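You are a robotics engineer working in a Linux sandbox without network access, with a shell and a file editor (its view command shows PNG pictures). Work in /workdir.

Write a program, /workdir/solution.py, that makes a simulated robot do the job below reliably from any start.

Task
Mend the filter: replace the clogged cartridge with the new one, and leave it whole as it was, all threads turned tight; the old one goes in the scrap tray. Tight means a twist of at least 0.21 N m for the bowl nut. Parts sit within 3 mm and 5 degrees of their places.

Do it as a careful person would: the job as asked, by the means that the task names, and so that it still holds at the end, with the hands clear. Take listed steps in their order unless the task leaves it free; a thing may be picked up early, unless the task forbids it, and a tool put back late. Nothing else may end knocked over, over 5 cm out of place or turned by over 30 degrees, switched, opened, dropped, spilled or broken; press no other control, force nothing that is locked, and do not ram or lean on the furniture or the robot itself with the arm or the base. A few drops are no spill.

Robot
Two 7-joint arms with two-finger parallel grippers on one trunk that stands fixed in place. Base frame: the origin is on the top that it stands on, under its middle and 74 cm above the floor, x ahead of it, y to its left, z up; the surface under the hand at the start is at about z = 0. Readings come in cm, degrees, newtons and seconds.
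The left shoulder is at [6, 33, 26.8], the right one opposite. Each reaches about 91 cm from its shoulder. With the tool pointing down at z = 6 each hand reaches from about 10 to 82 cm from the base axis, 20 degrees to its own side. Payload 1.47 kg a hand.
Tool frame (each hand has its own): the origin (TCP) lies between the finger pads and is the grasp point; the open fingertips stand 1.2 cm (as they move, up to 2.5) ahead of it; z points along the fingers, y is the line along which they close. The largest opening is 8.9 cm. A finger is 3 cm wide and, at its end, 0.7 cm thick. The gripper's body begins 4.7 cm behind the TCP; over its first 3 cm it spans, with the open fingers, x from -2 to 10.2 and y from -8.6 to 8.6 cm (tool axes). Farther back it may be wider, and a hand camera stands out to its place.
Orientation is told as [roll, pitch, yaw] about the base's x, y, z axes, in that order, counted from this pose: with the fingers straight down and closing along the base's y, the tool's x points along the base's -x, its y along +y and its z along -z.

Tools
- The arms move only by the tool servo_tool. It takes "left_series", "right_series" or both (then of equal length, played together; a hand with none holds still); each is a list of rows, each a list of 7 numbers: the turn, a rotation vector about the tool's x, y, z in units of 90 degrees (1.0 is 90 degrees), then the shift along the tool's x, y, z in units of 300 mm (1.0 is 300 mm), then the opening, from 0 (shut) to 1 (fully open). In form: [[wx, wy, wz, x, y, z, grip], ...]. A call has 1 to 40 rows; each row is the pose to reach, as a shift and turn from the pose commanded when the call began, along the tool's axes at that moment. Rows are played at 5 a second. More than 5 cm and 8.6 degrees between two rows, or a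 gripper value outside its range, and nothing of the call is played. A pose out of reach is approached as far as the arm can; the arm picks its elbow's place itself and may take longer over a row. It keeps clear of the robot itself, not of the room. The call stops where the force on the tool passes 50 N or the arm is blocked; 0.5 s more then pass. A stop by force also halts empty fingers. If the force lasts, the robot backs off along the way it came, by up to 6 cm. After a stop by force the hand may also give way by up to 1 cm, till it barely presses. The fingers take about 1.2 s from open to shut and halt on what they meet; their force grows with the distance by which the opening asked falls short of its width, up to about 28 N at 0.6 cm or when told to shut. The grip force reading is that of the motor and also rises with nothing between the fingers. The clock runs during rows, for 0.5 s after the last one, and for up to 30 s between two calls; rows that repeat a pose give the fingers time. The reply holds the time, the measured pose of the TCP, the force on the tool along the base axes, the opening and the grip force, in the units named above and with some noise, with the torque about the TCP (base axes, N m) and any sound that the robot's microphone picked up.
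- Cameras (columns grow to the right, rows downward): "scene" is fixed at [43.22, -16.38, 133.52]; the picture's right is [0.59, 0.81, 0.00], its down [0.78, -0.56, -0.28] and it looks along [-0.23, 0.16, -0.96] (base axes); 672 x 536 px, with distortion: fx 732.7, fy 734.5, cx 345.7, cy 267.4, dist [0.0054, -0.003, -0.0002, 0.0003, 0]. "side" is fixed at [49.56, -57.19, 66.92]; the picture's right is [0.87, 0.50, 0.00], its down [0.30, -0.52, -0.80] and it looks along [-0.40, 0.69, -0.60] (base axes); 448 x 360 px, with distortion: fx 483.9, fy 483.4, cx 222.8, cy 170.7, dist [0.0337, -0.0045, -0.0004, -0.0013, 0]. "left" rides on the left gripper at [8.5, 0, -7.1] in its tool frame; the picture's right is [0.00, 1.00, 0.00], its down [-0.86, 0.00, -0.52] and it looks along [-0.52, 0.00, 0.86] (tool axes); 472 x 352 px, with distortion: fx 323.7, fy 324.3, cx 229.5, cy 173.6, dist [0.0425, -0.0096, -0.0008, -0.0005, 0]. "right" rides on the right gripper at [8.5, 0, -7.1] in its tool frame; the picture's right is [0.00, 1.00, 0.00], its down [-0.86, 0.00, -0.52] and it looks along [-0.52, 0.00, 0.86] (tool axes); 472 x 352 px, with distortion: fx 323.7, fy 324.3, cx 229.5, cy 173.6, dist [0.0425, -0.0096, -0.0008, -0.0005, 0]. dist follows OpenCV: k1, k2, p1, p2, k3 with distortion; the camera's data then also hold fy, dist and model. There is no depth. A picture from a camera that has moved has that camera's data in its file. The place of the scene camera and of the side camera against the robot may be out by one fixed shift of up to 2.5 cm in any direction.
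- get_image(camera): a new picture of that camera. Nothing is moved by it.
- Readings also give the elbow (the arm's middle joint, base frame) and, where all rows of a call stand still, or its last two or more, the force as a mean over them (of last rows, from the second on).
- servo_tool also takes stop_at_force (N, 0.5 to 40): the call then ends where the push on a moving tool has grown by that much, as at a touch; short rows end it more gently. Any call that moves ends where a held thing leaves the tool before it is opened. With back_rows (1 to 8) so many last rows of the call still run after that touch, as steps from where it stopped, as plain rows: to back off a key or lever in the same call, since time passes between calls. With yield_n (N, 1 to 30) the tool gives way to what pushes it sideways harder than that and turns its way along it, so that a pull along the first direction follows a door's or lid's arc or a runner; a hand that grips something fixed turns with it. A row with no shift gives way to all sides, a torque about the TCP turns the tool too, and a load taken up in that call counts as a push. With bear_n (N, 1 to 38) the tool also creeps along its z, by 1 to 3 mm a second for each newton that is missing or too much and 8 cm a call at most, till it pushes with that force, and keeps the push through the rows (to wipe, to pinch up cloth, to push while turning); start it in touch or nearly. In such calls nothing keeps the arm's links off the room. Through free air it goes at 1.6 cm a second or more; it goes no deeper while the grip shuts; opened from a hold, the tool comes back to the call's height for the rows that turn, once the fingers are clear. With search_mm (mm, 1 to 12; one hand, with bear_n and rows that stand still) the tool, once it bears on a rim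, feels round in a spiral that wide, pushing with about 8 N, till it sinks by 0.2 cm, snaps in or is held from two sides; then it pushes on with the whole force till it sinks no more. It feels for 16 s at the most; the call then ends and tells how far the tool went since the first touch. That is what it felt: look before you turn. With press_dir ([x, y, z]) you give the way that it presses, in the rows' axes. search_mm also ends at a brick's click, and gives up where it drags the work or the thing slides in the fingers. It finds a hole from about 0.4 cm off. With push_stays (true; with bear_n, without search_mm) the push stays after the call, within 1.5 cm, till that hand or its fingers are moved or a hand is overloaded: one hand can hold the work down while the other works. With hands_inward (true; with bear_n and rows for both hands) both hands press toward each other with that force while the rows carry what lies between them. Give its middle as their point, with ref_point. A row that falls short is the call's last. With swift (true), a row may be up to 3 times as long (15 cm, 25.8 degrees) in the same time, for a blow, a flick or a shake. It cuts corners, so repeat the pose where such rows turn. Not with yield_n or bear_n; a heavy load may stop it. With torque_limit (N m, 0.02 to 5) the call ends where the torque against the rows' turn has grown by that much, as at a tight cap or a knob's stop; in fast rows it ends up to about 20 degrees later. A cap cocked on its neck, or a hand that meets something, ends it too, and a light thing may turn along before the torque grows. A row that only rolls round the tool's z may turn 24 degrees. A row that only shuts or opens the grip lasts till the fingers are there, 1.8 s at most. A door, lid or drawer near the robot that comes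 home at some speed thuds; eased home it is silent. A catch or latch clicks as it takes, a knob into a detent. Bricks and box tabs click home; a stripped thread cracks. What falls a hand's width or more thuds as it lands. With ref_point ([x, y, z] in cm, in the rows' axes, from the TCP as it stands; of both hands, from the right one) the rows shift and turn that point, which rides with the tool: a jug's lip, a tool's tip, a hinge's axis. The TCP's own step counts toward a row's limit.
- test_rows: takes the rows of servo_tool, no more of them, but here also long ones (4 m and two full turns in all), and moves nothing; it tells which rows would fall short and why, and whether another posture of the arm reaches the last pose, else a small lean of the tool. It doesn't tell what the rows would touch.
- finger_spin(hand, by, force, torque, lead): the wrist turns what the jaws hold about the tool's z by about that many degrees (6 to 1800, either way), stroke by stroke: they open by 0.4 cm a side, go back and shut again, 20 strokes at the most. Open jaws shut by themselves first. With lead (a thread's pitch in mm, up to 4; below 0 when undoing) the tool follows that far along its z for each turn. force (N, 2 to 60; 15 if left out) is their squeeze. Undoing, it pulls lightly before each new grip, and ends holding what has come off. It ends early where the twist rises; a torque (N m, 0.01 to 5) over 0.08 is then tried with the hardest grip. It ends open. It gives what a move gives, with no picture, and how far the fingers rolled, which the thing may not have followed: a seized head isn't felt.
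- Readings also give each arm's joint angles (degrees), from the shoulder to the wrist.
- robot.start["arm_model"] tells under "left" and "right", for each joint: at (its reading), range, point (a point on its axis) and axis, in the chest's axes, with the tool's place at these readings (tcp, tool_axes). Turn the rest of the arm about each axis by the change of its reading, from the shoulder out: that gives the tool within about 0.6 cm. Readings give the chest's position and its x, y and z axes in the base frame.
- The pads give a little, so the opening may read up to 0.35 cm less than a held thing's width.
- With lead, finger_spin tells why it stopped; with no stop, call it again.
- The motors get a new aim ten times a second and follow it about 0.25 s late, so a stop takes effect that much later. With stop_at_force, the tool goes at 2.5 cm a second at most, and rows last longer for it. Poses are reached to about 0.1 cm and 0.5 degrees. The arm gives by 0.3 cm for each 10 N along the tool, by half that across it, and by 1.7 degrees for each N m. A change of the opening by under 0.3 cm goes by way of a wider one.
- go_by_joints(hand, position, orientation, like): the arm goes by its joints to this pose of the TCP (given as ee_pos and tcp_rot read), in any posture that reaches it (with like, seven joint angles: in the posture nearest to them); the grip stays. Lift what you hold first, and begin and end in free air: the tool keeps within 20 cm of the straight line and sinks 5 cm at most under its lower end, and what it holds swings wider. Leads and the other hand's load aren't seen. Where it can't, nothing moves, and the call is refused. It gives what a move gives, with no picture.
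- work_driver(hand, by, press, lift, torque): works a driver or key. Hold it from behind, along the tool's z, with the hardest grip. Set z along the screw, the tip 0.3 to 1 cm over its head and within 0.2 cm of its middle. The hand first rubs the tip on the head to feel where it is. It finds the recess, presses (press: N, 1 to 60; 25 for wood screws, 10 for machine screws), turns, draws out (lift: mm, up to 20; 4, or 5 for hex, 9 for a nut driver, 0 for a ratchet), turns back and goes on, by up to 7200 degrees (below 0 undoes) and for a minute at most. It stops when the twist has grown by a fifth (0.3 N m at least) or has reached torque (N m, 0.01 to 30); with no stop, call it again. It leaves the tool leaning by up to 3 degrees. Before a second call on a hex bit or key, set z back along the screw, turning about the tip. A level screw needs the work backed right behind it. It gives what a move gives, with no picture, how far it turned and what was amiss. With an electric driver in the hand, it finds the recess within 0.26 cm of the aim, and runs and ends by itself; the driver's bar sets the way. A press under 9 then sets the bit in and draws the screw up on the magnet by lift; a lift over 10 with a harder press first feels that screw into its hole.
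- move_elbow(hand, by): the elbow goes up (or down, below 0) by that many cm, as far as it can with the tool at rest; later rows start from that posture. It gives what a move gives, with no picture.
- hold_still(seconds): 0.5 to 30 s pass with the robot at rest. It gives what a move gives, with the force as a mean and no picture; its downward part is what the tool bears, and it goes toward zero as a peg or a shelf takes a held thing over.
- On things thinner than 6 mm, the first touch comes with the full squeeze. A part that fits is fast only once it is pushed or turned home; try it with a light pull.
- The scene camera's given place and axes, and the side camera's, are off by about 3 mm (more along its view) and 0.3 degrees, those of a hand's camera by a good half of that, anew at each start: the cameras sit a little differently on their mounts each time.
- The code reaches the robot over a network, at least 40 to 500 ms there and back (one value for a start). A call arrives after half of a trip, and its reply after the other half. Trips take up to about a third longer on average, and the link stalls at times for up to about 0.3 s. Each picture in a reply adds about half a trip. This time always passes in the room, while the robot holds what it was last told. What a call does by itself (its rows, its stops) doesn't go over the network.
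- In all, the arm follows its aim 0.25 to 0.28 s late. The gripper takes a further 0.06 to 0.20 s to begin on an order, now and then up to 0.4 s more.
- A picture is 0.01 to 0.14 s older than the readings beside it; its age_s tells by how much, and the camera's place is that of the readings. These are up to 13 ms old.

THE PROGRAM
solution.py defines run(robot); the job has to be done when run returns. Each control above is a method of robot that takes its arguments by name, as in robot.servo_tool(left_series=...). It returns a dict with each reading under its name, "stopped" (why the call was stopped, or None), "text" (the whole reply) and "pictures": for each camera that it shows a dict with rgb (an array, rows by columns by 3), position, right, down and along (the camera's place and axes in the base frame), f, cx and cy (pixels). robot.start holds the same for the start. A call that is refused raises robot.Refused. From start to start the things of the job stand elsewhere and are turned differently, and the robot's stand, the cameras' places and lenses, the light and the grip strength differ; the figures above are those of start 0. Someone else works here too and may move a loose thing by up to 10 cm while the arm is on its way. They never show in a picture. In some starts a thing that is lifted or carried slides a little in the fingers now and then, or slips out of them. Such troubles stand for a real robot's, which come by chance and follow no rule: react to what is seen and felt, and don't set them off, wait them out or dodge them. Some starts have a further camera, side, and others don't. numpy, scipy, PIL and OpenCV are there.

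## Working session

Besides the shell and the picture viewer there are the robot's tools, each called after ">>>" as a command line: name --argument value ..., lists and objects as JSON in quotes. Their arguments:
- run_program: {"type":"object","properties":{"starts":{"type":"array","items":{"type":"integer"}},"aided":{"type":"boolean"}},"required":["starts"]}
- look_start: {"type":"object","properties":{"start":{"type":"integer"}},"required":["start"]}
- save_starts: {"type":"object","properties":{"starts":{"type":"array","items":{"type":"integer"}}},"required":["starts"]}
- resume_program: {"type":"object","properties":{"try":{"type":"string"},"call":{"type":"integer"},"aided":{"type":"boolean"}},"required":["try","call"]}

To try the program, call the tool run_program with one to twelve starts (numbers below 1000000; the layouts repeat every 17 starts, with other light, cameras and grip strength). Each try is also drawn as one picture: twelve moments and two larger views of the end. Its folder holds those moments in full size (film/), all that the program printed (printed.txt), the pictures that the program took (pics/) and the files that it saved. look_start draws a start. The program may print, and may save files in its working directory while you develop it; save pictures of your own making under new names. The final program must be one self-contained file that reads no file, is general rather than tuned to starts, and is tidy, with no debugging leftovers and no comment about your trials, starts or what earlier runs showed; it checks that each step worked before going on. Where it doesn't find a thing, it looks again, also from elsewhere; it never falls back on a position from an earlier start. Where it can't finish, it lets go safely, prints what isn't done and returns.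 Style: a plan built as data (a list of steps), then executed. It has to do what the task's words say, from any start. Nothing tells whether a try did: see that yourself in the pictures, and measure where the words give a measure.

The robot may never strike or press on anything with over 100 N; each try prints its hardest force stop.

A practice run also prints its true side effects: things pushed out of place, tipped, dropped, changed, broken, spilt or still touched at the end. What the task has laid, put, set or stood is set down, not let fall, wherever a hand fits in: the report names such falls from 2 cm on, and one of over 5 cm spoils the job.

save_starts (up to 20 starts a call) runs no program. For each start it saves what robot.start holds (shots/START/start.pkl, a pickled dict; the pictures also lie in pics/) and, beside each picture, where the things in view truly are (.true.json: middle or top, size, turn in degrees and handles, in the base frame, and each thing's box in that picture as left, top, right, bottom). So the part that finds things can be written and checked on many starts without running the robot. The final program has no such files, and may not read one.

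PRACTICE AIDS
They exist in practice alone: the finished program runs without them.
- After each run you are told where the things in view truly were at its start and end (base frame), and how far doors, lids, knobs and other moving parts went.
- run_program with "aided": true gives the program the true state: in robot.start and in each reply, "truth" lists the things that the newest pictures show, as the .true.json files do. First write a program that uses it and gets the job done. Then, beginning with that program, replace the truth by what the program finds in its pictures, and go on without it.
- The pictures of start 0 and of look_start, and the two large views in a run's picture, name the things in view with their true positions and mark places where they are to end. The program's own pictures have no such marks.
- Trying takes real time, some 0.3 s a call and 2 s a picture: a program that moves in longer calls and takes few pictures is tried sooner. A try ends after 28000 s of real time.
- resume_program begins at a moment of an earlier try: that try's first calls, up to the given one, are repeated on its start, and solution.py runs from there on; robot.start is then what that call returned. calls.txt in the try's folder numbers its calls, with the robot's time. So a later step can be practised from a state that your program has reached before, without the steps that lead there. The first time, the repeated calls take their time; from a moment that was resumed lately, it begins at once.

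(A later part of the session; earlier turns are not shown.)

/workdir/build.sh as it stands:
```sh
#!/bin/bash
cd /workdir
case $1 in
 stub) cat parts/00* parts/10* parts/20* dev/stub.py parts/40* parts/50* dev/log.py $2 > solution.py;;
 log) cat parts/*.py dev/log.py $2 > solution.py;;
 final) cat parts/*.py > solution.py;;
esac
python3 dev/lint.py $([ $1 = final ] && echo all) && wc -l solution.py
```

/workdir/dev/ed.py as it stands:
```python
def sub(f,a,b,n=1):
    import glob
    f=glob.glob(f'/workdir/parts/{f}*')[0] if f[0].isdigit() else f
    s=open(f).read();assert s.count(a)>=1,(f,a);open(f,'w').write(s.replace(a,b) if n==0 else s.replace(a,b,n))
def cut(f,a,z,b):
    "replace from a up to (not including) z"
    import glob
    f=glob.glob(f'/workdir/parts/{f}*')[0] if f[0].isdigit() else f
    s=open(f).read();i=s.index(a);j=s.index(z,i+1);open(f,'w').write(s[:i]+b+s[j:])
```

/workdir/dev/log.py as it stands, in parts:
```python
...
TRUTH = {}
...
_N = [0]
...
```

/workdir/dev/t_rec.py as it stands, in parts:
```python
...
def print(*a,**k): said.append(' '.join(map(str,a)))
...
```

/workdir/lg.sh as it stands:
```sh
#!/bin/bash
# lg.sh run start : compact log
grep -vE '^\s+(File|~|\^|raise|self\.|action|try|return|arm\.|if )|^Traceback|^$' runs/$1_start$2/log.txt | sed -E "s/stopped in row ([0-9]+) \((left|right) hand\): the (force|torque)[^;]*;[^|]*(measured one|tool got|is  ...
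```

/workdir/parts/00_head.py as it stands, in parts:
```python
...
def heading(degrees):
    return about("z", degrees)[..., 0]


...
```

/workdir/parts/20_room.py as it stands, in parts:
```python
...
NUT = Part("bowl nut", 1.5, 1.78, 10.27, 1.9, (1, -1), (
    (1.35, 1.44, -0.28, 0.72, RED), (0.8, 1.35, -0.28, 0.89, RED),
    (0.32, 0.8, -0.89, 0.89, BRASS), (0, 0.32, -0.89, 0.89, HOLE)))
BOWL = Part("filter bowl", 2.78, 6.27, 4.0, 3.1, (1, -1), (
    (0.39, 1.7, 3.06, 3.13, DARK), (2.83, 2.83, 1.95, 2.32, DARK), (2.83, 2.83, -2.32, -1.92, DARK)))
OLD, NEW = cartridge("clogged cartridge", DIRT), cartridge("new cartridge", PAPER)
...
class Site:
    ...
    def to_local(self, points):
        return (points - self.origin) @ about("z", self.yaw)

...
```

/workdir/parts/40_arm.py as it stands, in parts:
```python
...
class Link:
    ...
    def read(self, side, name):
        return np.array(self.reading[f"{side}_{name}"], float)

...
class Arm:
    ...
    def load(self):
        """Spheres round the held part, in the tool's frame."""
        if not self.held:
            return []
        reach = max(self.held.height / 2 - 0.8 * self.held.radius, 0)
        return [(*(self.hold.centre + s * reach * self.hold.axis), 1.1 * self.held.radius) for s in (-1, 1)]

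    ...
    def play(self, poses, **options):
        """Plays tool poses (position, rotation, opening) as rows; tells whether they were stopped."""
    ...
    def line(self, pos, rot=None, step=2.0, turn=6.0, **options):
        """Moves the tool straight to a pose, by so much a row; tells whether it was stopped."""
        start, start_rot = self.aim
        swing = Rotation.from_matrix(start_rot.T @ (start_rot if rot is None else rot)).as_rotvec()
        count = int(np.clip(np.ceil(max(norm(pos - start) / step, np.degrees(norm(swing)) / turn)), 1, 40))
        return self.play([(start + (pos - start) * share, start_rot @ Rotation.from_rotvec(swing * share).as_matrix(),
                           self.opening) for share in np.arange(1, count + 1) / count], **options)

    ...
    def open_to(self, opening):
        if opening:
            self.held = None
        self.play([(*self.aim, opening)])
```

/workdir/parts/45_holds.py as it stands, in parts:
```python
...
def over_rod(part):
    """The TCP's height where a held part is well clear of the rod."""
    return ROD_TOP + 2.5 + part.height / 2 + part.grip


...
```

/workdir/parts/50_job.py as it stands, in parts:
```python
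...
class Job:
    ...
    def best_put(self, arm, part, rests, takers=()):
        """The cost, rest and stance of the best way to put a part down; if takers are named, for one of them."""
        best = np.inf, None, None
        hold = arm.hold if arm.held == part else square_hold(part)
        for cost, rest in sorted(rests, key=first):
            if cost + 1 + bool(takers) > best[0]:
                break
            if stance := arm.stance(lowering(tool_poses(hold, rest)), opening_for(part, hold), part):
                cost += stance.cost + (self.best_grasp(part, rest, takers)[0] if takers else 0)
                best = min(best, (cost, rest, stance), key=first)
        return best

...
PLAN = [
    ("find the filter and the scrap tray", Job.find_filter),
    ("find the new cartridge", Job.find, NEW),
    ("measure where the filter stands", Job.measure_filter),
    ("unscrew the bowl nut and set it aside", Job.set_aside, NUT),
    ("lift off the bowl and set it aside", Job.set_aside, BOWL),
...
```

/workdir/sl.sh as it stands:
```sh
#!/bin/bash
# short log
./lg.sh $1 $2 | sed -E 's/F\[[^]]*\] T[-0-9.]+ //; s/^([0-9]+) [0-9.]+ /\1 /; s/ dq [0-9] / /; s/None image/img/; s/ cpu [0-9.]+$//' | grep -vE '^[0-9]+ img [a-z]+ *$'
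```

```bash
cd /workdir && ./build.sh log && cat parts/30_view.py
```

```text
1819 solution.py
# ---------------------------------------------------------------- pictures

class View:
    """A picture, the place of its camera, and how far each pixel sees before the robot is in the way."""

    def __init__(self, picture):
        self.rgb = np.asarray(picture["rgb"], np.float32)
        self.origin = np.array(picture["position"], float)
        self.axes = np.array([picture["right"], picture["down"], picture["along"]], float)
        self.focal = np.array([picture["f"], picture.get("fy", picture["f"])])
        self.middle = np.array([picture["cx"], picture["cy"]])
        self.distortion = [*picture.get("dist", []), 0, 0, 0, 0, 0][:5]
        self.free = np.pad(np.full_like(self.rgb[1:-1, 1:-1, 0], 250), 1)

    def correct(self, error):
        """Takes out the mount's error: a shift and a turn, in the camera's axes."""
        self.origin = self.origin + error[:3] @ self.axes
        self.axes = Rotation.from_rotvec(error[3:], degrees=True).as_matrix() @ self.axes

    def depth(self, points):
        return (points - self.origin) @ self.axes[2]

    def project(self, points):
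        x, y, z = np.moveaxis((points - self.origin) @ self.axes.T, -1, 0)
        x, y = x / np.maximum(z, 0.1), y / np.maximum(z, 0.1)
        k1, k2, p1, p2, k3 = self.distortion
        r2 = np.minimum(x * x + y * y, 2)
        grow = 1 + r2 * (k1 + r2 * (k2 + r2 * k3)) + np.clip(2 * (p1 * y + p2 * x), -0.1, 0.1)
        return np.stack([x * grow + p2 * r2, y * grow + p1 * r2], -1) * self.focal + self.middle

    def shows(self, points):
        return sample(self.free, self.project(points)) > np.abs(self.depth(points))

    def cover_spheres(self, spheres):
        depths = self.depth(spheres[:, :3])
        for k in np.argsort(-depths):
            centre, radius = spheres[k, :3], spheres[k, 3]
            if depths[k] > radius:
                rim = heading(np.arange(0, 360, 30)) @ tipping(UP, centre - self.origin).T
                self.cover(centre + radius * rim, depths[k] - radius / 2)

    def cover(self, corners, depth=0.0):
        hull = cv2.convexHull(np.clip(self.project(corners), -2e4, 2e4).astype(np.int32))
        cv2.fillConvexPoly(self.free, hull, depth)


def sample(image, pixels):
    """The image at a list or a table of pixels."""
    if pixels.ndim == 2:
        return sample(image, pixels[None])[0]
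    return cv2.remap(image, pixels.astype(np.float32), None, cv2.INTER_LINEAR, borderMode=cv2.BORDER_REPLICATE)


# ---------------------------------------------------------------- finding a flat thing by its colours

def pattern(patches, step, weights, slope=0.0):
    """Points, their colours, and the weights of redness, blueness and lightness.

    A patch (x range, y range, height, colour) covers those before it.
    """
    (left, right), (near, far) = patches[0][:2]
    points = np.mgrid[left:right:step, near:far:step, 0:1].reshape(3, -1).T.astype(float)
    points[:, :2] += step * np.random.default_rng(0).random((len(points), 2))
    colours = np.tile(patches[0][3], (len(points), 1))
    for xs, ys, z, colour in patches:
        inside = ((points[:, :2] > (xs[0], ys[0])) & (points[:, :2] < (xs[1], ys[1]))).all(1)
        points[inside, 2], colours[inside] = z, colour
    return points @ about("x", slope).T, colours, weights


BEIGE, STEEL, BLUE, YELLOW = (155, 150, 133), (132, 138, 140), (50, 100, 160), (175, 160, 95)
SCARLET, BLACK, GREY, WHITE = (130, 45, 40), (50, 50, 50), (100, 100, 100), (170, 167, 160)
PLATE_PATTERN = pattern([
    ((-11, 11), (-6.5, 6.5), 0, BEIGE), ((-9.5, 9.5), (-5, 5), 0.4, STEEL), ((-8.2, 8.2), (-0.6, 0.6), 2, BLUE),
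    ((-5.2, 5.2), (-0.8, 0.8), 2, YELLOW), ((-3.5, 3.5), (-2.2, 2.2), 3, BLACK),
    ((-2.2, 2.2), (-3.5, 3.5), 3, BLACK), ((-1.3, 1.3), (-1.3, 1.3), ROD_TOP, SCARLET)], 0.6, (0.3, 0.45, 0.25))
LEAFLET_PATTERN = pattern([
    ((-20.5, 19.5), (0.5, 29), 0, WHITE), ((-20, 1.5), (28, 30), 0, GREY), ((7, 20), (12.3, 13.7), 0, GREY),
    ((-19.5, -7.5), (17, 20), 0, BLACK), ((-15.6, -11.4), (18, 21.8), 0, BLACK),
    ((-6, 6), (15, 18), 0, GREY), ((-1.5, 1.5), (17, 24), 0, GREY),
    ((7.7, 19), (15, 18), 0, GREY), ((11.6, 15.3), (17, 24), 0, GREY),
    ((-15.5, -11.7), (6.4, 9.6), 0, SCARLET), ((-9.7, -7), (11.6, 13.7), 0, SCARLET),
    ((-16.5, -10.5), (0.5, 2.8), 0, GREY), ((-6, 6), (3, 6), 0, BLACK), ((-2, 2), (5, 10), 0, BLACK),
    ((7.3, 19.8), (2.7, 9.6), 0, BLACK), ((12.3, 14.7), (5, 7.4), 0, SCARLET)],
    1.4, (0.4, 0, 0.6), bearing((SHEET_RUN, SHEET_RISE)))


def tray_pattern(eye, step):
    """The tray as it shows against the top, from an eye in its own frame."""
    rims = [eye[:2] + (np.outer([-1, 1], TRAY_HALF) - eye[:2]) * eye[2] / (eye[2] - z)
            for z in np.linspace(0, TRAY_HEIGHT, 5)]
    ground = np.array([np.min(rims, (0, 1)) - 2.5, np.max(rims, (0, 1)) + 2.5])
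    return pattern([(*ground.T, 0, BEIGE)] + [(*rim.T, 0, SCARLET) for rim in rims], step, (1, 0, 0))


def is_red(view, points):
    rgb = sample(view.rgb, view.project(points))
    return (rgb[..., 0] > 1.5 * rgb[..., 1:].max(-1) + 5) & view.shows(points)


def likeness(view, model, origins, yaw):
    """How well a pattern at each of the origins correlates with the picture."""
    def traits(rgb):
        red, green, blue = np.moveaxis(np.log(rgb + 15), -1, 0)
        values = np.stack([np.tanh(3 * (red - green)), np.tanh(3 * (blue - green)), green]) * shown
        return unit(values - shown * values.sum(-1, keepdims=True) / (shown.sum(-1, keepdims=True) + 1e-3) + 1e-6)

    points, colours, weights = model
    points = origins[:, None] + points @ about("z", yaw).T
    shown = view.shows(points)
    agreement = (traits(sample(view.rgb, view.project(points))) * traits(colours[None])).sum(-1)
    return weights @ agreement * np.minimum(shown.mean(1) / 0.6, 1)


def likeness_at(view, model, site):
    return likeness(view, model, site.origin[None], site.yaw)[0]


def match(view, model, origins, yaws):
    """The best likeness of a pattern about these origins and directions, and its site."""
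    def ranked(origins, yaws):
        scores = [likeness(view, model, origins, yaw) for yaw in yaws]
        return sorted(((row.max(), Site(origins[row.argmax()], yaw)) for row, yaw in zip(scores, yaws)), key=first)

    def refined(score, site):
        for step in (1, 0.5, 0.25, 0.1):
            score, site = ranked(square(site.origin, 2 * step, step), site.yaw + 4 * step * np.arange(-2, 3))[-1]
        return score, site

    return max((refined(*found) for found in ranked(origins, yaws)[-3:]), key=first) if len(origins) else (0, None)


def find_plate(view):
    spots = square(np.zeros(3), 85, 1)
    return match(view, PLATE_PATTERN, spots[is_red(view, spots + ROD_TOP * UP)], np.arange(0, 180, 10))


def find_tray(view, plate):
    spots = square(plate.origin, 44, 2)
    spots = spots[is_red(view, spots + UP) & ~plate.covers(spots, PLATE_HALF + 3)]
    if not len(spots):
        return 0.0, None
    site = Site(np.median(spots, 0), plate.yaw)
    _, site = match(view, tray_pattern(site.to_local(view.origin), 1), spots, site.yaw + np.arange(-40, 41, 10))
    return match(view, tray_pattern(site.to_local(view.origin), 0.5), site.origin[None], [site.yaw])


def find_leaflet(view, plate):
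    spots = plate.to_base(np.mgrid[-40:41:2, 6:41:2, 0:1].reshape(3, -1).T)
    return match(view, LEAFLET_PATTERN, spots, plate.yaw + np.arange(-32, 33, 8))


# ---------------------------------------------------------------- finding a round part by its edges

def surface_at(part, eye, rays):
    """The look of what each ray meets first; all in the part's own frame."""
    inner, outer, low, high = np.array([body[:4] for body in part.bodies]).T[..., None]
    a, b = (rays[:, :2] ** 2).sum(1) + 1e-9, rays[:, :2] @ eye[:2]
    reach = []
    with np.errstate(invalid="ignore", divide="ignore"):
        root = np.sqrt(b * b - a * (eye[:2] @ eye[:2] - outer ** 2))
        for t in ((-b - root) / a, (-b + root) / a):
            z = eye[2] + t * rays[:, 2]
            reach.append(np.where((low <= z) & (z <= high), t, np.inf))
        for t in ((low - eye[2]) / rays[:, 2], (high - eye[2]) / rays[:, 2]):
            radius = np.hypot(eye[0] + t * rays[:, 0], eye[1] + t * rays[:, 1])
            reach.append(np.where((inner <= radius) & (radius <= outer), t, np.inf))
    reach = np.min(reach, 0)
    looks = np.array([body[4] for body in part.bodies] + [GROUND])
    return looks[np.where(np.isfinite(reach.min(0)), reach.argmin(0), -1)]


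def outline(part, pose, eye, count=48):
    """Edges that show from the eye: points, directions in which a tint grows across them, and that tint."""
    rot = tipping(UP, pose.axis)
    eye = rot.T @ (eye - pose.centre)
    points, tangents = [], []
    for radius, z in sorted({(r, z) for body in part.bodies for r in body[:2] for z in body[2:4] if r}):
        angles = np.linspace(0, 360, int(count * np.sqrt(radius / part.radius)), endpoint=False)
        points.append(radius * heading(angles) + z * UP)
        tangents.append(heading(angles + 90))
    for _, radius, low, high, _ in part.bodies:
        if norm(eye[:2]) > radius:
            levels = np.linspace(low, high, 2 + int(count * (high - low) / part.radius / 6 * norm(unit(eye)[:2])))[1:-1]
            spread = np.degrees(np.arccos(radius / norm(eye[:2])))
            for angle in (bearing(eye) - spread, bearing(eye) + spread):
                points.append(radius * heading(angle) + np.outer(levels, UP))
                tangents.append(np.outer(np.ones_like(levels), UP))
    points = np.vstack(points)
    across = unit(np.cross(np.vstack(tangents), points - eye))
    step = np.subtract(*(RANKS[surface_at(part, eye, points + aside * across - eye)] for aside in (0.015, -0.015)))
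    tint = np.abs(step).argmax(1)
    sign = np.sign(step[np.arange(len(step)), tint])
    shows = sign != 0
    return pose.centre + points[shows] @ rot.T, (sign[:, None] * across)[shows] @ rot.T, tint[shows]


def tints(rgb):
    """Lightness and redness. Red counts as light, so that dark parts stand out in the tray too."""
    return np.stack([rgb[..., 0], rgb[..., 0] - rgb[..., 1]])


def edges_near(view, points, across, tint, reach):
    """For each point of an outline: its pixel, its direction, and the offset and strength of the nearest edge."""
    pixels = view.project(points)
    normals = unit(view.project(points + 0.01 * across) - pixels)
    offsets = np.arange(-np.ceil(reach) - 2, np.ceil(reach) + 2.1, 0.5)
    line = pixels[:, None] + offsets[:, None] * normals[:, None]
    rgb = np.mean([sample(view.rgb, line + aside * normals[:, None, ::-1] * [1, -1]) for aside in (-1, 0, 1)], 0)
    profile = tints(rgb)[tint, np.arange(len(tint))]
    slope = gaussian_filter1d(profile, 1.6, order=1, axis=1, mode="nearest") * 2
    strength = slope / (gaussian_filter1d(rgb[..., 0], 3, axis=1, mode="nearest") + 15)
    peaks = (slope >= np.roll(slope, 1, 1)) & (slope > np.roll(slope, -1, 1)) & (np.abs(offsets) <= reach)
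    worth = np.where(peaks & (sample(view.free, line) > view.depth(points)[:, None]), np.tanh(strength / 0.15), 0)
    row, k = np.arange(len(tint)), (worth * np.exp(-(offsets / reach) ** 2))[:, 1:-1].argmax(1) + 1
    before, at, after = slope[row, k - 1], slope[row, k], slope[row, k + 1]
    trim = np.clip(0.25 * (after - before) / np.maximum(2 * at - before - after, 1e-6), -0.25, 0.25)
    return pixels, normals, offsets[k] + trim, np.clip(worth[row, k] / 0.35 - 0.3, 0, 1)


def fit(view, part, guess, slack, reach=0.5):
    """Fits a part to the picture's edges: the share of them that agrees, and the pose.

    slack tells how far the guess may be off: sideways, in height, and in degrees of its axis.
    """
    def motion(change):
        return change[:3], Rotation.from_rotvec(hinges @ change[3:], degrees=True).as_matrix()

    def misses(change):
        shift, turn = motion(change)
        return ((view.project(guess.centre + shift + own @ turn.T) - pixels) * normals).sum(1) - offsets

    scale = view.focal[0] / max(view.depth(guess.centre), 5)
    close, slack = max(1.0, 0.05 * scale), np.repeat(slack, (2, 1, 2))
    hinges = tipping(UP, guess.axis)[:, :2]
    change, pose = np.zeros(5), guess
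    for share in (1, 0.7, 0.45, 0.3, 0.2, 0.15):
        points, across, tint = outline(part, pose, view.origin)
        shown = view.shows(points)
        if shown.mean() < 0.55:
            return 0.0, guess
        span = max(reach * share * scale, 2 * close)
        pixels, normals, offsets, strength = edges_near(view, points[shown], across[shown], tint[shown], span)
        own = (points[shown] - pose.centre) @ motion(change)[1]
        for _ in range(3):
            miss = misses(change)
            slopes = np.column_stack([(misses(change + 1e-3 * step) - miss) * 1e3 for step in np.diag(slack)])
            weighed = slopes.T * strength / (1 + (2.5 * miss / span) ** 2) ** 2 / span ** 2
            change = change - slack * np.linalg.solve(weighed @ slopes + np.eye(5), weighed @ miss + change / slack)
        shift, turn = motion(change)
        pose = Pose(guess.centre + shift, turn @ guess.axis)
    agreeing = strength / (1 + (misses(change) / close) ** 4)
    return float(agreeing.sum() / max(shown.sum(), 0.85 * len(shown))), pose


def pinned(view, part, pose, expected):
    """Size tells distance only roughly, so a fit near the expected height and axis is made anew with these given."""
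    if abs(pose.centre[2] - expected.centre[2]) > 0.5 or angle_between(pose.axis, expected.axis) > 3.5:
        return pose
    ray = pose.centre - view.origin
    centre = view.origin + ray * (expected.centre[2] - view.origin[2]) / ray[2]
    return fit(view, part, Pose(centre, expected.axis), (0.5, 0.01, 0.01), 0.3)[1]


def edge_maps(view, grid):
    """For a grid of points: how well an edge of each tint and of each of 16 directions shows near each."""
    pixels = view.project(grid)
    stride = norm(pixels[0, 1] - pixels[0, 0])
    rgb = np.mean([sample(view.rgb, pixels + 0.3 * stride * np.array(corner))
                   for corner in ((1, 1), (1, -1), (-1, 1), (-1, -1))], 0)
    weight = view.shows(grid) / (cv2.blur(rgb[..., 0], (3, 3)) + 15) / 8
    directions, maps = heading(np.arange(16) * 22.5)[:, :2].T.astype(np.float32), []
    for image in tints(rgb):
        slope = np.stack([cv2.Sobel(image, -1, 0, 1), cv2.Sobel(image, -1, 1, 0)], -1) * weight[..., None]
        size = norm(slope, axis=2) + 1e-6
        facing = np.clip(4 * slope @ directions / size[..., None] - 3, 0, 1)
        maps.append(cv2.dilate(facing * np.clip(size / 0.1 - 0.25, 0, 1)[..., None], np.ones((3, 3))))
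    return np.moveaxis(np.array(maps), 3, 1).copy()


def scan(view, part, poses, half):
    """Slides a part over a square about each of the poses, which share a spot; scores and poses of the best."""
    cell = part.radius / 22 + 0.06
    spot = poses[0].centre
    travel, rim = int(np.ceil(half / cell)), int(np.hypot(part.radius, part.height / 2) * 1.8 / cell)
    steps = np.arange(-travel - rim, travel + rim + 1) * cell
    maps = edge_maps(view, spot + np.stack(np.meshgrid(steps, steps, [0], indexing="ij"), -1)[:, :, 0])
    if maps.max((2, 3)).sum() < 4:
        return []
    windows = np.lib.stride_tricks.sliding_window_view(maps, (2 * travel + 1,) * 2, axis=(2, 3))

    def cells(points):
        rays = points - view.origin
        return (view.origin + rays * (spot[2] - view.origin[2]) / rays[:, 2:] - spot)[:, :2] / cell

    found = []
    for pose in poses:
        points, across, tint = outline(part, pose, view.origin, 24)
        at = cells(points)
        along = cells(points + 0.01 * np.cross(across, unit(points - view.origin))) - at
        direction = np.round(np.arctan2(-along[:, 0], along[:, 1]) / np.pi * 8).astype(int) % 16
        i, j = np.clip(np.round(at).astype(int) + rim, 0, 2 * rim).T
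        scores = windows[tint, direction, i, j].mean(0)
        best = np.array(np.unravel_index(scores.argmax(), scores.shape))
        found.append((scores.max(), Pose(pose.centre + at_height((best - travel) * cell, 0), pose.axis)))
    return found


def colours_agree(view, part, pose):
    """Whether the picture has the part's colours there; this also tells the two cartridges apart."""
    def colour(chosen, least=3):
        return np.median(rgb[chosen], 0) if chosen.sum() > least else np.full(3, np.nan)

    reach, rot = 1.15 * np.hypot(part.radius, part.height / 2), tipping(UP, pose.axis)
    points = pose.centre + square(0, reach, reach / 25) @ tipping(UP, view.origin - pose.centre).T
    looks = surface_at(part, rot.T @ (view.origin - pose.centre), (points - view.origin) @ rot)
    looks[~view.shows(points)] = -1
    rgb = sample(view.rgb, view.project(points)) + 5
    ground, dark, red = (colour(looks == look) for look in (GROUND, DARK, RED))
    paper, dirt = (colour(looks == look, 130) for look in (PAPER, DIRT))
    if any([dark[0] > 0.78 * ground[0], dark[0] > 1.4 * dark[1], red[0] < 1.5 * red[1],
            paper[0] > 1.4 * paper[2], dirt[0] < 1.1 * dirt[2]]):
        return False
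    if pose.end or part == OLD:
        return True
    if part == NUT:
        return is_red(view, points)[looks == GROUND].mean() < 0.15
    upper = (points - pose.centre) @ pose.axis > 0
    return all(colour((looks == DARK) & half)[0] < 0.72 * ground[0] for half in (upper, ~upper))
```

>>> run_program --starts '[201,202]' --aided true

```text
start 201: the program ran to its end; ended at 676 s after 399 calls; force stops 0; side effects: none; picture: runs/025_start201/film.png
truly, at the start (base frame, cm): new cartridge middle [19.8, -44.4, 2.8], turned -165.0 degrees; filter bowl middle [19.0, -25.0, 7.2], turned -90.0 degrees; bowl nut middle [19.0, -25.0, 11.2], turned -90.0 degrees; clogged cartridge middle [19.0, -25.0, 6.8], turned -90.0 degrees; scrap top [20.0, -3.0, 0.4], turned -90.0 degrees; vacuum filter leaflet middle [46.0, -33.4, 13.3], turned -92.0 degrees; scrap tray middle [20.0, -3.0, 1.8], turned -90.0 degrees
truly, at the end (base frame, cm): new cartridge middle [19.0, -25.0, 6.8], turned 19.0 degrees; filter bowl middle [19.0, -25.1, 7.2], turned -90.0 degrees; bowl nut middle [19.0, -25.0, 11.2], turned -88.0 degrees; clogged cartridge middle [19.8, -3.0, 3.2], turned -85.0 degrees
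The bowl nut took a twist of 0.38 N m.
The filter is mended, and the clogged cartridge is in the scrap tray.

start 202: the program ran to its end; ended at 565 s after 377 calls; force stops 0; side effects: none; picture: runs/025_start202/film.png
truly, at the start (base frame, cm): new cartridge middle [35.8, 20.6, 2.8], turned 31.0 degrees; filter bowl middle [45.0, 11.0, 7.2], turned 180.0 degrees; bowl nut middle [45.0, 11.0, 11.2], turned 180.0 degrees; clogged cartridge middle [45.0, 11.0, 6.8], turned 180.0 degrees; scrap top [67.0, 10.0, 0.4], turned 180.0 degrees; vacuum filter leaflet middle [40.2, -13.9, 13.3], turned 176.0 degrees
truly, at the end (base frame, cm): new cartridge middle [45.0, 10.9, 6.8], turned 35.0 degrees; filter bowl middle [45.1, 11.0, 7.2], turned -150.0 degrees; bowl nut middle [45.0, 11.0, 11.2], turned -46.0 degrees; clogged cartridge middle [67.2, 10.0, 3.2], turned 180.0 degrees; scrap top [67.0, 10.0, 0.4], turned 180.0 degrees; vacuum filter leaflet middle [40.2, -13.9, 13.3], turned 176.0 degrees
The bowl nut took a twist of 0.36 N m.
The filter is mended, and the clogged cartridge is in the scrap tray.
```

View /workdir/runs/025_start202/film.png

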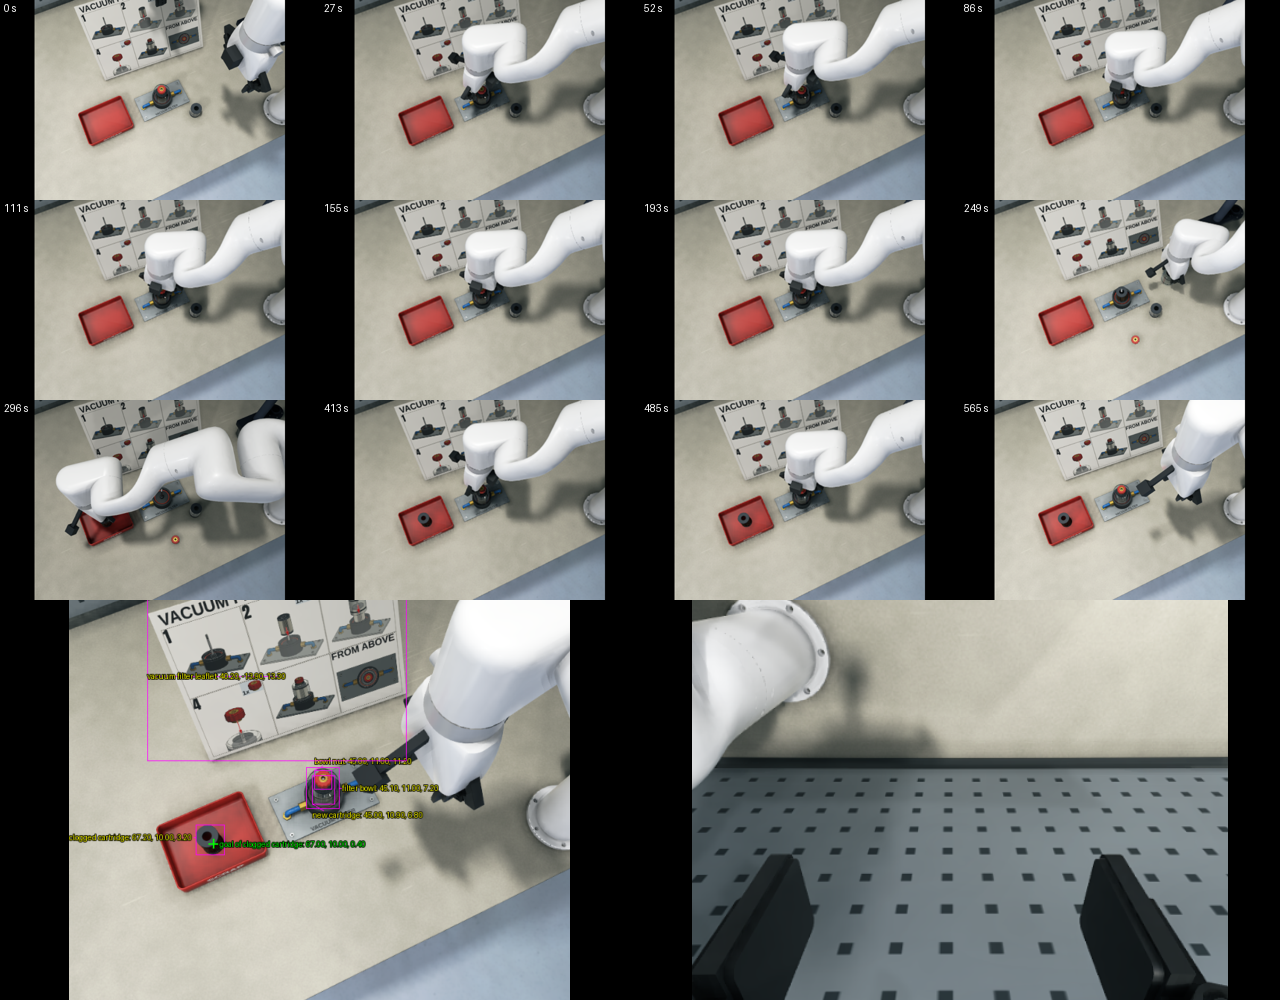

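```bash
cd /workdir && ./sl.sh 025 202 | grep -E 'STEP|on_rod|in_hand|locate|nut \[' | head -80; ls dev runs | head -150 | tr '\n' ' '
```

```text
STEP find the filter and the scrap tray
STEP find the new cartridge
 locate right new car -> [35.63 20.45 2.75][-0. 0. 1.]
STEP measure where the filter stands
 nut [45.25 10.84 0. ] [-0. 0.03 -0.2 0.01 -0. -0. ]
 nut [44.98 10.91 0. ] [ 0.2 0.14 -0.11 0.19 0.01 0.03]
STEP unscrew the bowl nut and set it aside
 on_rod left bowl nu -> 10.27
 in_hand left bowl nu -> [-0.06 0. 1.82][-0. 0. -1.]
 in_hand left bowl nu -> [-0.05 0. 1.82][-0. 0. -1.]
 locate left bowl nu -> [47.02 26.84 0.89][-0. -0. 1.]
STEP lift off the bowl and set it aside
 on_rod left filter -> 4.09
 in_hand left filter -> [-0.04 0. 3.11][ 0. -0. -1.]
 in_hand left filter -> [-0.07 0. 3.11][ 0. -0. -1.]
 locate left filter -> [25. 10.72 3.13][0. 0. 1.]
STEP put the clogged cartridge in the scrap tray
 on_rod left clogged -> 4.10
 in_hand left clogged -> [0.04 0. 2.73][-0. 0. -1.]
 in_hand left clogged -> [0.02 0. 2.73][-0. 0. -1.]
 locate left clogged -> [67.21 9.93 3.15][ 0. -0. 1.]
STEP fit the new cartridge
 locate left new car -> [35.79 20.54 2.75][0. 0. 1.]
 locate left new car -> [35.8 20.54 2.75][0. 0. 1.]
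 in_hand left new car -> [-0.01 0. 2.68][ 0. 0. -1.]
 in_hand left new car -> [-0.03 0. 2.68][ 0. 0. -1.]
 in_hand left new car -> [-0.01 0. 2.68][ 0. 0. -1.]
 on_rod left new car -> 4.09
STEP fit the bowl
 locate left filter -> [24.97 10.73 3.13][ 0. -0. 1.]
 locate left filter -> [24.98 10.73 3.13][ 0. -0. 1.]
 in_hand left filter -> [0.02 0. 3.06][ 0. 0. -1.]
 in_hand left filter -> [-0.04 0. 3.06][ 0. 0. -1.]
 in_hand left filter -> [-0.02 0. 3.06][ 0. 0. -1.]
 on_rod left filter -> 4.00
STEP set the bowl nut on its thread
 locate left bowl nu -> [47.03 26.86 0.89][-0. -0. 1.]
 locate left bowl nu -> [47.03 26.86 0.89][-0. -0. 1.]
 in_hand left bowl nu -> [0.08 0. 1.85][-0. -0. -1.]
 in_hand left bowl nu -> [0.22 0. 1.85][-0. 0. -1.]
 in_hand left bowl nu -> [0.19 0. 1.85][ 0. 0. -1.]
 on_rod left bowl nu -> 10.88
STEP turn the bowl nut tight
 on_rod left bowl nu -> 10.87
 on_rod left bowl nu -> 10.29
STEP take the hands clear
dev: after.py cands.py caps.py cfeat.py data.py dims.py drop.py ed.py feas.py inh.py lib0.py lint.py log.py ovl.py rect.py sim.py sites.py slides.py stub.py t1.py t2.py t_plan.py t_rec.py tw.py why.py  runs: 002_start1 003_start1 004_start1 005_start1 006_start12 008_start13 008_start2 009_start2 010_start22 010_start5 011_start1 012_start1 013_start1 014_start0 014_start1 014_start12 014_start3 014_start4 014_start7 015_start0 016_start12 017_start4 019_start0 019_start10 019_start12 019_start2 019_start3 019_start4 019_start5 019_start7 019_start8 019_start9 020_start22 020_start23 020_start24 020_start27 020_start30 020_start32 020_start35 020_start36 021_start4 021_start5 022_start102 022_start103 022_start104 022_start105 022_start108 022_start109 022_start110 022_start111 022_start112 022_start113 023_start114 023_start115 023_start116 023_start117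 023_start118 024_start120 024_start121 024_start122 024_start125 024_start126 024_start129 025_start201 025_start202 
```

```bash
cd /workdir && cat > /tmp/yaw.py <<'E'
import pickle,glob,sys
for d in sorted(glob.glob('runs/02[135]_*')):
    f=sorted(glob.glob(d+'/v*.pkl'))
    a=pickle.load(open(f[0],'rb'))['truth']; b=pickle.load(open(f[-1],'rb'))['truth']
    print(d,[(a[k]['yaw'],b[k]['yaw']) for k in ('filter bowl','bowl nut')])
E
python3 /tmp/yaw.py; cat dev/sim.py dev/t_rec.py; ls runs/025_start202 | grep -v pkl; du -sh runs
```

```text
runs/021_start4 [(-90.0, -80.0), (-90.0, -127.0)]
runs/021_start5 [(180.0, -155.0), (180.0, 94.0)]
runs/023_start114 [(-90.0, -75.0), (-90.0, 45.0)]
runs/023_start115 [(90.0, 89.0), (90.0, -86.0)]
runs/023_start116 [(-90.0, -91.0), (-90.0, -6.0)]
runs/023_start117 [(-180.0, -165.0), (-180.0, 31.0)]
runs/023_start118 [(-90.0, -62.0), (-90.0, -60.0)]
runs/025_start201 [(-90.0, -90.0), (-90.0, -88.0)]
runs/025_start202 [(180.0, -150.0), (180.0, -46.0)]
exec(open('dev/data.py').read())
import copy
class Refused(Exception): pass
def ik(side,q,pos,rot):
    q=q.copy()
    for _ in range(12):
        R,P=link_frames(side,np.vstack([q,q+.01*np.eye(7)]));R,P=R[:,TOOL],P[:,TOOL]
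        e=np.r_[pos-P[0],20*Rotation.from_matrix(rot@R[0].T).as_rotvec()]
        if norm(e)<.01: break
        J=np.c_[P[1:]-P[0],20*Rotation.from_matrix(R[1:]@R[0].T).as_rotvec()].T*100
        q=np.clip(q+np.clip(J.T@np.linalg.solve(J@J.T+1e-5*np.eye(6),e),-15,15),JOINT_LOW,JOINT_HIGH)
    return q,norm(e)
class Sim:
    Refused=Refused
    def __init__(s,n):
        s.d=shot(n,'scene');s.start=dict(s.d['reading']);s.q={k:np.array(s.start[k+'_joint angles'],float) for k in SIDES};s.w={k:8.9 for k in SIDES};s.f={k:0 for k in SIDES}
        s.next=0;s.log=[];s.worst=np.full(4,99.)
    def rep(s,text=''):
        r=dict(text=text,stopped=None)
        for k in SIDES:
            p,R=tool_pose(k,s.q[k]);r.update({k+'_ee_pos':p,k+'_tcp_rot':Rotation.from_matrix(R@DOWNWARD).as_euler('xyz',degrees=True),k+'_joint angles':s.q[k],k+'_grip_width':s.w[k],k+'_finger_force':s.f[k]})
        return r
    def hold_still(s,seconds): return s.rep()
    def go_by_joints(s,hand,position,orientation,like): s.q[hand]=np.array(like);return s.rep()
    def servo_tool(s,left_series=None,right_series=None,**o):
        k='left' if left_series else 'right';arm=s.job.arms[k=='right'];p,R=arm.aim;bad=0;last=np.zeros(7)
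        for row in map(np.array,left_series or right_series):
            dr=(Rotation.from_rotvec(last[:3]*90,degrees=True).inv()*Rotation.from_rotvec(row[:3]*90,degrees=True)).as_rotvec(degrees=True);dp=norm(row[3:6]-last[3:6])*30;last=row
            assert dp<=5 and (norm(dr)<8.6 or (norm(dr)<24 and norm(dr[:2])<.5 and dp<.1)),(dp,dr)
            s.q[k],e=ik(k,s.q[k],p+R@row[3:6]*30,R@Rotation.from_rotvec(row[:3]*90,degrees=True).as_matrix());bad=e>.3
        if row[6]>0: s.w[k],s.f[k]=row[6]*8.9,0
        elif not s.f[k]: s.w[k],s.f[k]=s.next,28
        return s.rep('out of reach' if bad else '')
_g=Job.grip
def _grip(self,arm,part,hold,c): self.link.robot.next=grip_width(part,hold);self.link.robot.log.append(f'{arm.side[0]}:{angle_between(hold.axis,-UP):.0f}{"y"*int(is_endwise(hold))}');_g(self,arm,part,hold,c)
Job.grip=_grip
Job.unscrew=lambda self,foot:self.grip_nut(foot,-self.spin)
Eyes.survey=lambda *a,**k:None;Eyes.view=lambda *a:None;Eyes.measure_nut=lambda *a:None
def _loc(s,side,part): s.room.loose[part].rough=False;return s.room.loose[part]
Eyes.locate=_loc;Eyes.on_rod=lambda s,side,part:part.seat;Eyes.in_hand=lambda s,side,part,hold:hold
_r=Arm.route
ROUTES=[]
def _route(self,goal):
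    t=time.process_time();p=_r(self,goal);t=time.process_time()-t
    if p:
        Q=np.vstack([np.linspace(a,b,20) for a,b in zip(p,p[1:])]);R,P=link_frames(self.side,Q)
        tilt=np.degrees(np.arccos(np.clip(-R[:,TOOL,2,2],-1,1)))
        ROUTES.append((t,len(p),norm(np.diff(P[:,TOOL],axis=0),axis=1).sum()-norm(P[0,TOOL]-P[-1,TOOL]),tilt.max()-max(tilt[0],tilt[-1]),self.side,p))
    else: ROUTES.append((t,0,0,0,self.side,[self.joints,goal]))
    return p
Arm.route=_route
def make(n):
    sim=Sim(n);job=sim.job=Job(sim);tr=true_room(sim.d);room=job.room
    room.plate,room.tray,room.leaflet=tr.plate,tr.tray,tr.leaflet;room.loose=tr.loose;room.loose[NEW].rough=True
    if not room.leaflet: room.leaflet=find_leaflet(mkview(sim.d),room.plate)[1]
    return job
def whole(job,upto=99):
    for st in PLAN[1:upto]:
        if st[1].__name__!='tighten' and not carry_out(job,*st): return False
    return True
def restore(f,n):
    job=make(n);d=load(f);sim=job.link.robot;tr=true_room(d);room=job.room;room.loose,room.fitted=tr.loose,tr.fitted
    for k in SIDES: sim.q[k]=np.array(d['reading'][k+'_joint angles'],float);sim.w[k]=d['reading'][k+'_grip_width']
    job.link.call('hold_still',seconds=1)
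    for a in job.arms: a.aim=a.pos,a.rot;a.opening=a.width
    for p in room.loose:
        if d['truth'][p.name]['tilt']>170: room.loose[p].axis=-UP
    return job
exec(open('dev/sim.py').read())
import builtins,collections
said=[]
def print(*a,**k): said.append(' '.join(map(str,a)))
P=builtins.print;tot=collections.Counter();N=int(sys.argv[1])
for n in map(int,sys.argv[2:]):
    rng=np.random.default_rng(n);job0=make(n);whole(job0,6)
    for k,part in((6,NEW),(7,BOWL),(8,NUT)):
        for kind in [0]*N+[-1]*(N*(part!=NEW)):
            job=copy.deepcopy(job0);room=job.room;old=room.loose.pop(part);sim=job.link.robot;sim.log.clear();said.clear()
            feet=np.vstack([job.link.spheres(s)[:(BODY_LINK<2).sum()] for s in SIDES]+[MAST])
            while 1:
                sp=at_height(room.plate.origin+rng.random()*(old.centre-room.plate.origin)+rng.normal(0,6,3),0)
                ps=room.standing(part,sp,-1) if kind else room.lying(part,sp,rng.random()*360)
                if room.gaps(at_height(ps.centre,3))>part.radius*.9 and sphere_gaps(ps.centre[None,None],0,feet)[0,0]>part.radius: break
            ps.rough=True;room.loose[part]=ps;t=time.process_time()
            ok=carry_out(job,*PLAN[k]);t=time.process_time()-t;tot[part.name[:6],kind,ok]+=1
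            if said or len(sim.log)>3-kind or t>25: P(n,part.name,kind,'ok' if ok else 'FAIL',room.plate.to_local(sp)[:2].round(1),f'gap {room.gaps(at_height(ps.centre,3),part):.1f} col {sphere_gaps(ps.centre[None,None],0,feet)[0,0]:.1f}',' '.join(sim.log[:7]),f'cpu {t:.0f}',{s.split(': ')[1] for s in said},flush=True)
P(dict(tot))
calls.txt
film
film.png
log.txt
pics
printed.txt
solution.py
1.9G	runs
```

```bash
cd /workdir && grep -l slipped runs/0{14,15,16,17,19,20,21,22,23,25}_*/log.txt; for s in 111 113; do ./lg.sh 022 $s | grep -B5 -A4 slipped | cut -c1-260; echo; done; cat > /tmp/yaw.py <<'E'
import pickle,glob,sys
for d in sorted(glob.glob('runs/022_*')):
    f=sorted(glob.glob(d+'/v*.pkl'))
    a=pickle.load(open(f[0],'rb'))['truth']; b=pickle.load(open(f[-1],'rb'))['truth']
    print([(b[k]['yaw']-a[k]['yaw']+180)%360-180 for k in ('filter bowl',)],end=' ')
E
python3 /tmp/yaw.py
```

```text
runs/020_start32/log.txt
runs/020_start36/log.txt
runs/022_start111/log.txt
runs/022_start113/log.txt
224 402.7 servo r [32.02,20.22,2.77] [0.0,0.2,165.1] F[-0.3,0.6,0.2] T0.0 w2.96/27.9 head pan,tilt: [17.4,68.8] bowl n[32.1,20.2,0.9] y159 t0
225 406.4 servo r [32.14,20.12,9.82] [0.0,0.2,165.1] F[0.5,-0.2,0.1] T0.03 w2.96/27.6 sf15 head pan,tilt: [17.4,68.8] bowl n[32.2,20.1,7.9] y159 t0
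226 None image right 
 in_hand right bowl nu -> [0.06 0. 1.88][-0. 0. -1.]
227 408.7 go_by r [26.23,20.6,13.64] [1.3,2.1,179.6] F[0.3,0.3,0.6] T-0.01 w2.52/0.6 q[77,25,-8,99,1,57,70] dq 1 head pan,tilt: [17.4,68.8] bowl n[22.3,20.5,2.6] y157 t35
Trying to set the bowl nut on its thread: the bowl nut slipped out of the fingers.
228 411.5 hold_ r [26.18,20.6,13.66] [1.3,2.0,179.6] F[0.9,-0.3,0.2] T0.02 w0.0/22.6 {'seconds': 2} head pan,tilt: [17.4,68.8] bowl n[24.0,19.5,0.9] y-114 t0
229 None image scene 
 survey scene [15. -2.16]y90 [-5.03 31.52]y101 (bowl nu [23.92 19.27 0.89][ 0. -0. 1.]r)
230 413.9 go_by r [26.18,20.64,13.82] [1.1,2.1,179.6] F[-0.2,-0.2,0.3] T0.03 w0.0/22.0 q[76,25,-7,99,1,56,70] dq 8 STOP head pan,tilt: [17.4,68.8] | stopped (right hand): the held thing left the tool; the commanded pose is now the measured one 

198 310.6 go_by r [42.01,-6.0,12.5] [0.2,-0.2,165.1] F[0.2,-0.6,-0.5] T0.02 w3.9/26.7 q[55,5,-18,130,2,46,50] dq 4 new ca[42.1,-6.0,9.8] y-3 t0
199 None image right new ca[42.1,-6.0,9.7] y-3 t0
 in_hand right new car -> [ 0.08 -0. 2.75][ 0. -0. -1.]
200 311.7 servo r [41.93,-5.96,12.47] [0.1,-0.2,165.1] F[-0.4,0.2,0.1] T-0.03 w3.9/26.7 new ca[42.0,-6.0,9.7] y-3 t0
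201 313.7 servo r [41.85,-6.0,9.69] [0.1,-0.2,165.1] F[-0.6,0.0,-0.6] T-0.02 w0.0/22.8 sf4 STOP stopped in row 8 (right hand): the held thing left the tool; the commanded pose is now the measured one new ca[46.4,-8.2,2.0] y63 t90
Trying to fit the new cartridge: the new cartridge slipped out of the fingers.
202 316.4 hold_ r [41.87,-5.97,9.71] [0.1,-0.2,165.1] F[0.6,0.1,-0.2] T0.04 w0.0/22.4 {'seconds': 2} 
203 318.4 servo r [41.85,-6.09,13.39] [0.1,-0.2,165.1] F[-0.8,0.2,0.5] T0.01 w0.0/22.6 sf15 
204 None image scene 
 survey scene [25.13 -7.82]y271 [ 49.39 -37.23]y284 new car

[-9.0] [10.0] [-5.0] [-6.0] [30.0] [-10.0] [11.0] [10.0] [-10.0] [10.0] grep: runs/014_*/log.txt: No such file or directory
grep: runs/015_*/log.txt: No such file or directory
grep: runs/016_*/log.txt: No such file or directory
grep: runs/017_*/log.txt: No such file or directory
```

```bash
cd /workdir && cat > dev/drop2.py <<'E'

# practice only: lets a carried part go now and then, to exercise the recovery
_DROP = dict(rng=None, left={NUT: 3, BOWL: 2, NEW: 2, OLD: 1}, busy=False)
_play1, _swing1 = Arm.play, Arm.swing
def _maybe(self):
    if _DROP["rng"] is None:
        _DROP["rng"] = np.random.default_rng(int(self.link.reading["pictures"][next(iter(self.link.reading["pictures"]))]["rgb"].sum()) if self.link.reading["pictures"] else int(abs(self.pos.sum()) * 1000))
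    part, rng = self.held, _DROP["rng"]
    if _DROP["busy"] or not part or part in self.room.fitted or not _DROP["left"][part] or self.pos[2] < part.height + 4 or rng.random() > .14: return
    _DROP["left"][part] -= 1; _DROP["busy"] = True
    pos, rot = self.aim; over = norm((pos - self.room.plate.origin)[:2]) < 3
    ax = heading(rng.random() * 360); v = heading(rng.random() * 360) * rng.uniform(0, .08 if over else .7); a = rng.uniform(0, 2 if over else 4)
    if over and pos[2] < over_rod(part) - 2.2: v, a = 0 * v, 0
    _DROP["from"] = np.round(self.room.plate.to_local(pos)).astype(int).tolist()
    self.held = None; w = min(self.span + 2.5, 8.9)
    try: self.play([(pos + v * k, rot @ Rotation.from_rotvec(ax * a * k, degrees=True).as_matrix(), 0 if k < 3 else w) for k in range(1, 5)])
    except Setback: pass
    self.open_to(w); self.line(pos, rot); self.held = part
    try: self.open_to(0)
    finally: _DROP["busy"] = False
def _play(self, poses, **o):
    if not poses[-1][2]: _maybe(self)
    return _play1(self, poses, **o)
def _swing(self, a, b): _maybe(self); return _swing1(self, a, b)
Arm.play, Arm.swing = _play, _swing
_find0 = Job.find
def _find(self, part):
    lost = part in self.room.lost
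    _find0(self, part)
    if lost: t = TRUTH[part.name]; print("F", part.name[:6], _DROP.get("from"), np.round(self.room.plate.to_local(np.array(t["centre"]))).astype(int).tolist(), t["tilt"], self.room.loose[part].end if part in self.room.loose else "rod", _N[0])
Job.find = _find
_print1 = print
def print(*a): (_log if "slipped" in a[0] or "mended" in a[0] else _print1)(*a)
del PLAN[9]
E
cat > /tmp/e.py <<'E'
exec(open('dev/ed.py').read())
sub('50','''        for cost, rest in sorted(rests, key=first):
            if cost + 1 + bool(takers) > best[0]:''','''        for tried, (cost, rest) in enumerate(sorted(rests, key=first)):
            if cost + 1 + bool(takers) + tried / 5 > best[0]:''')
E
python3 /tmp/e.py && ./build.sh log dev/drop2.py
```

```text
1853 solution.py
```

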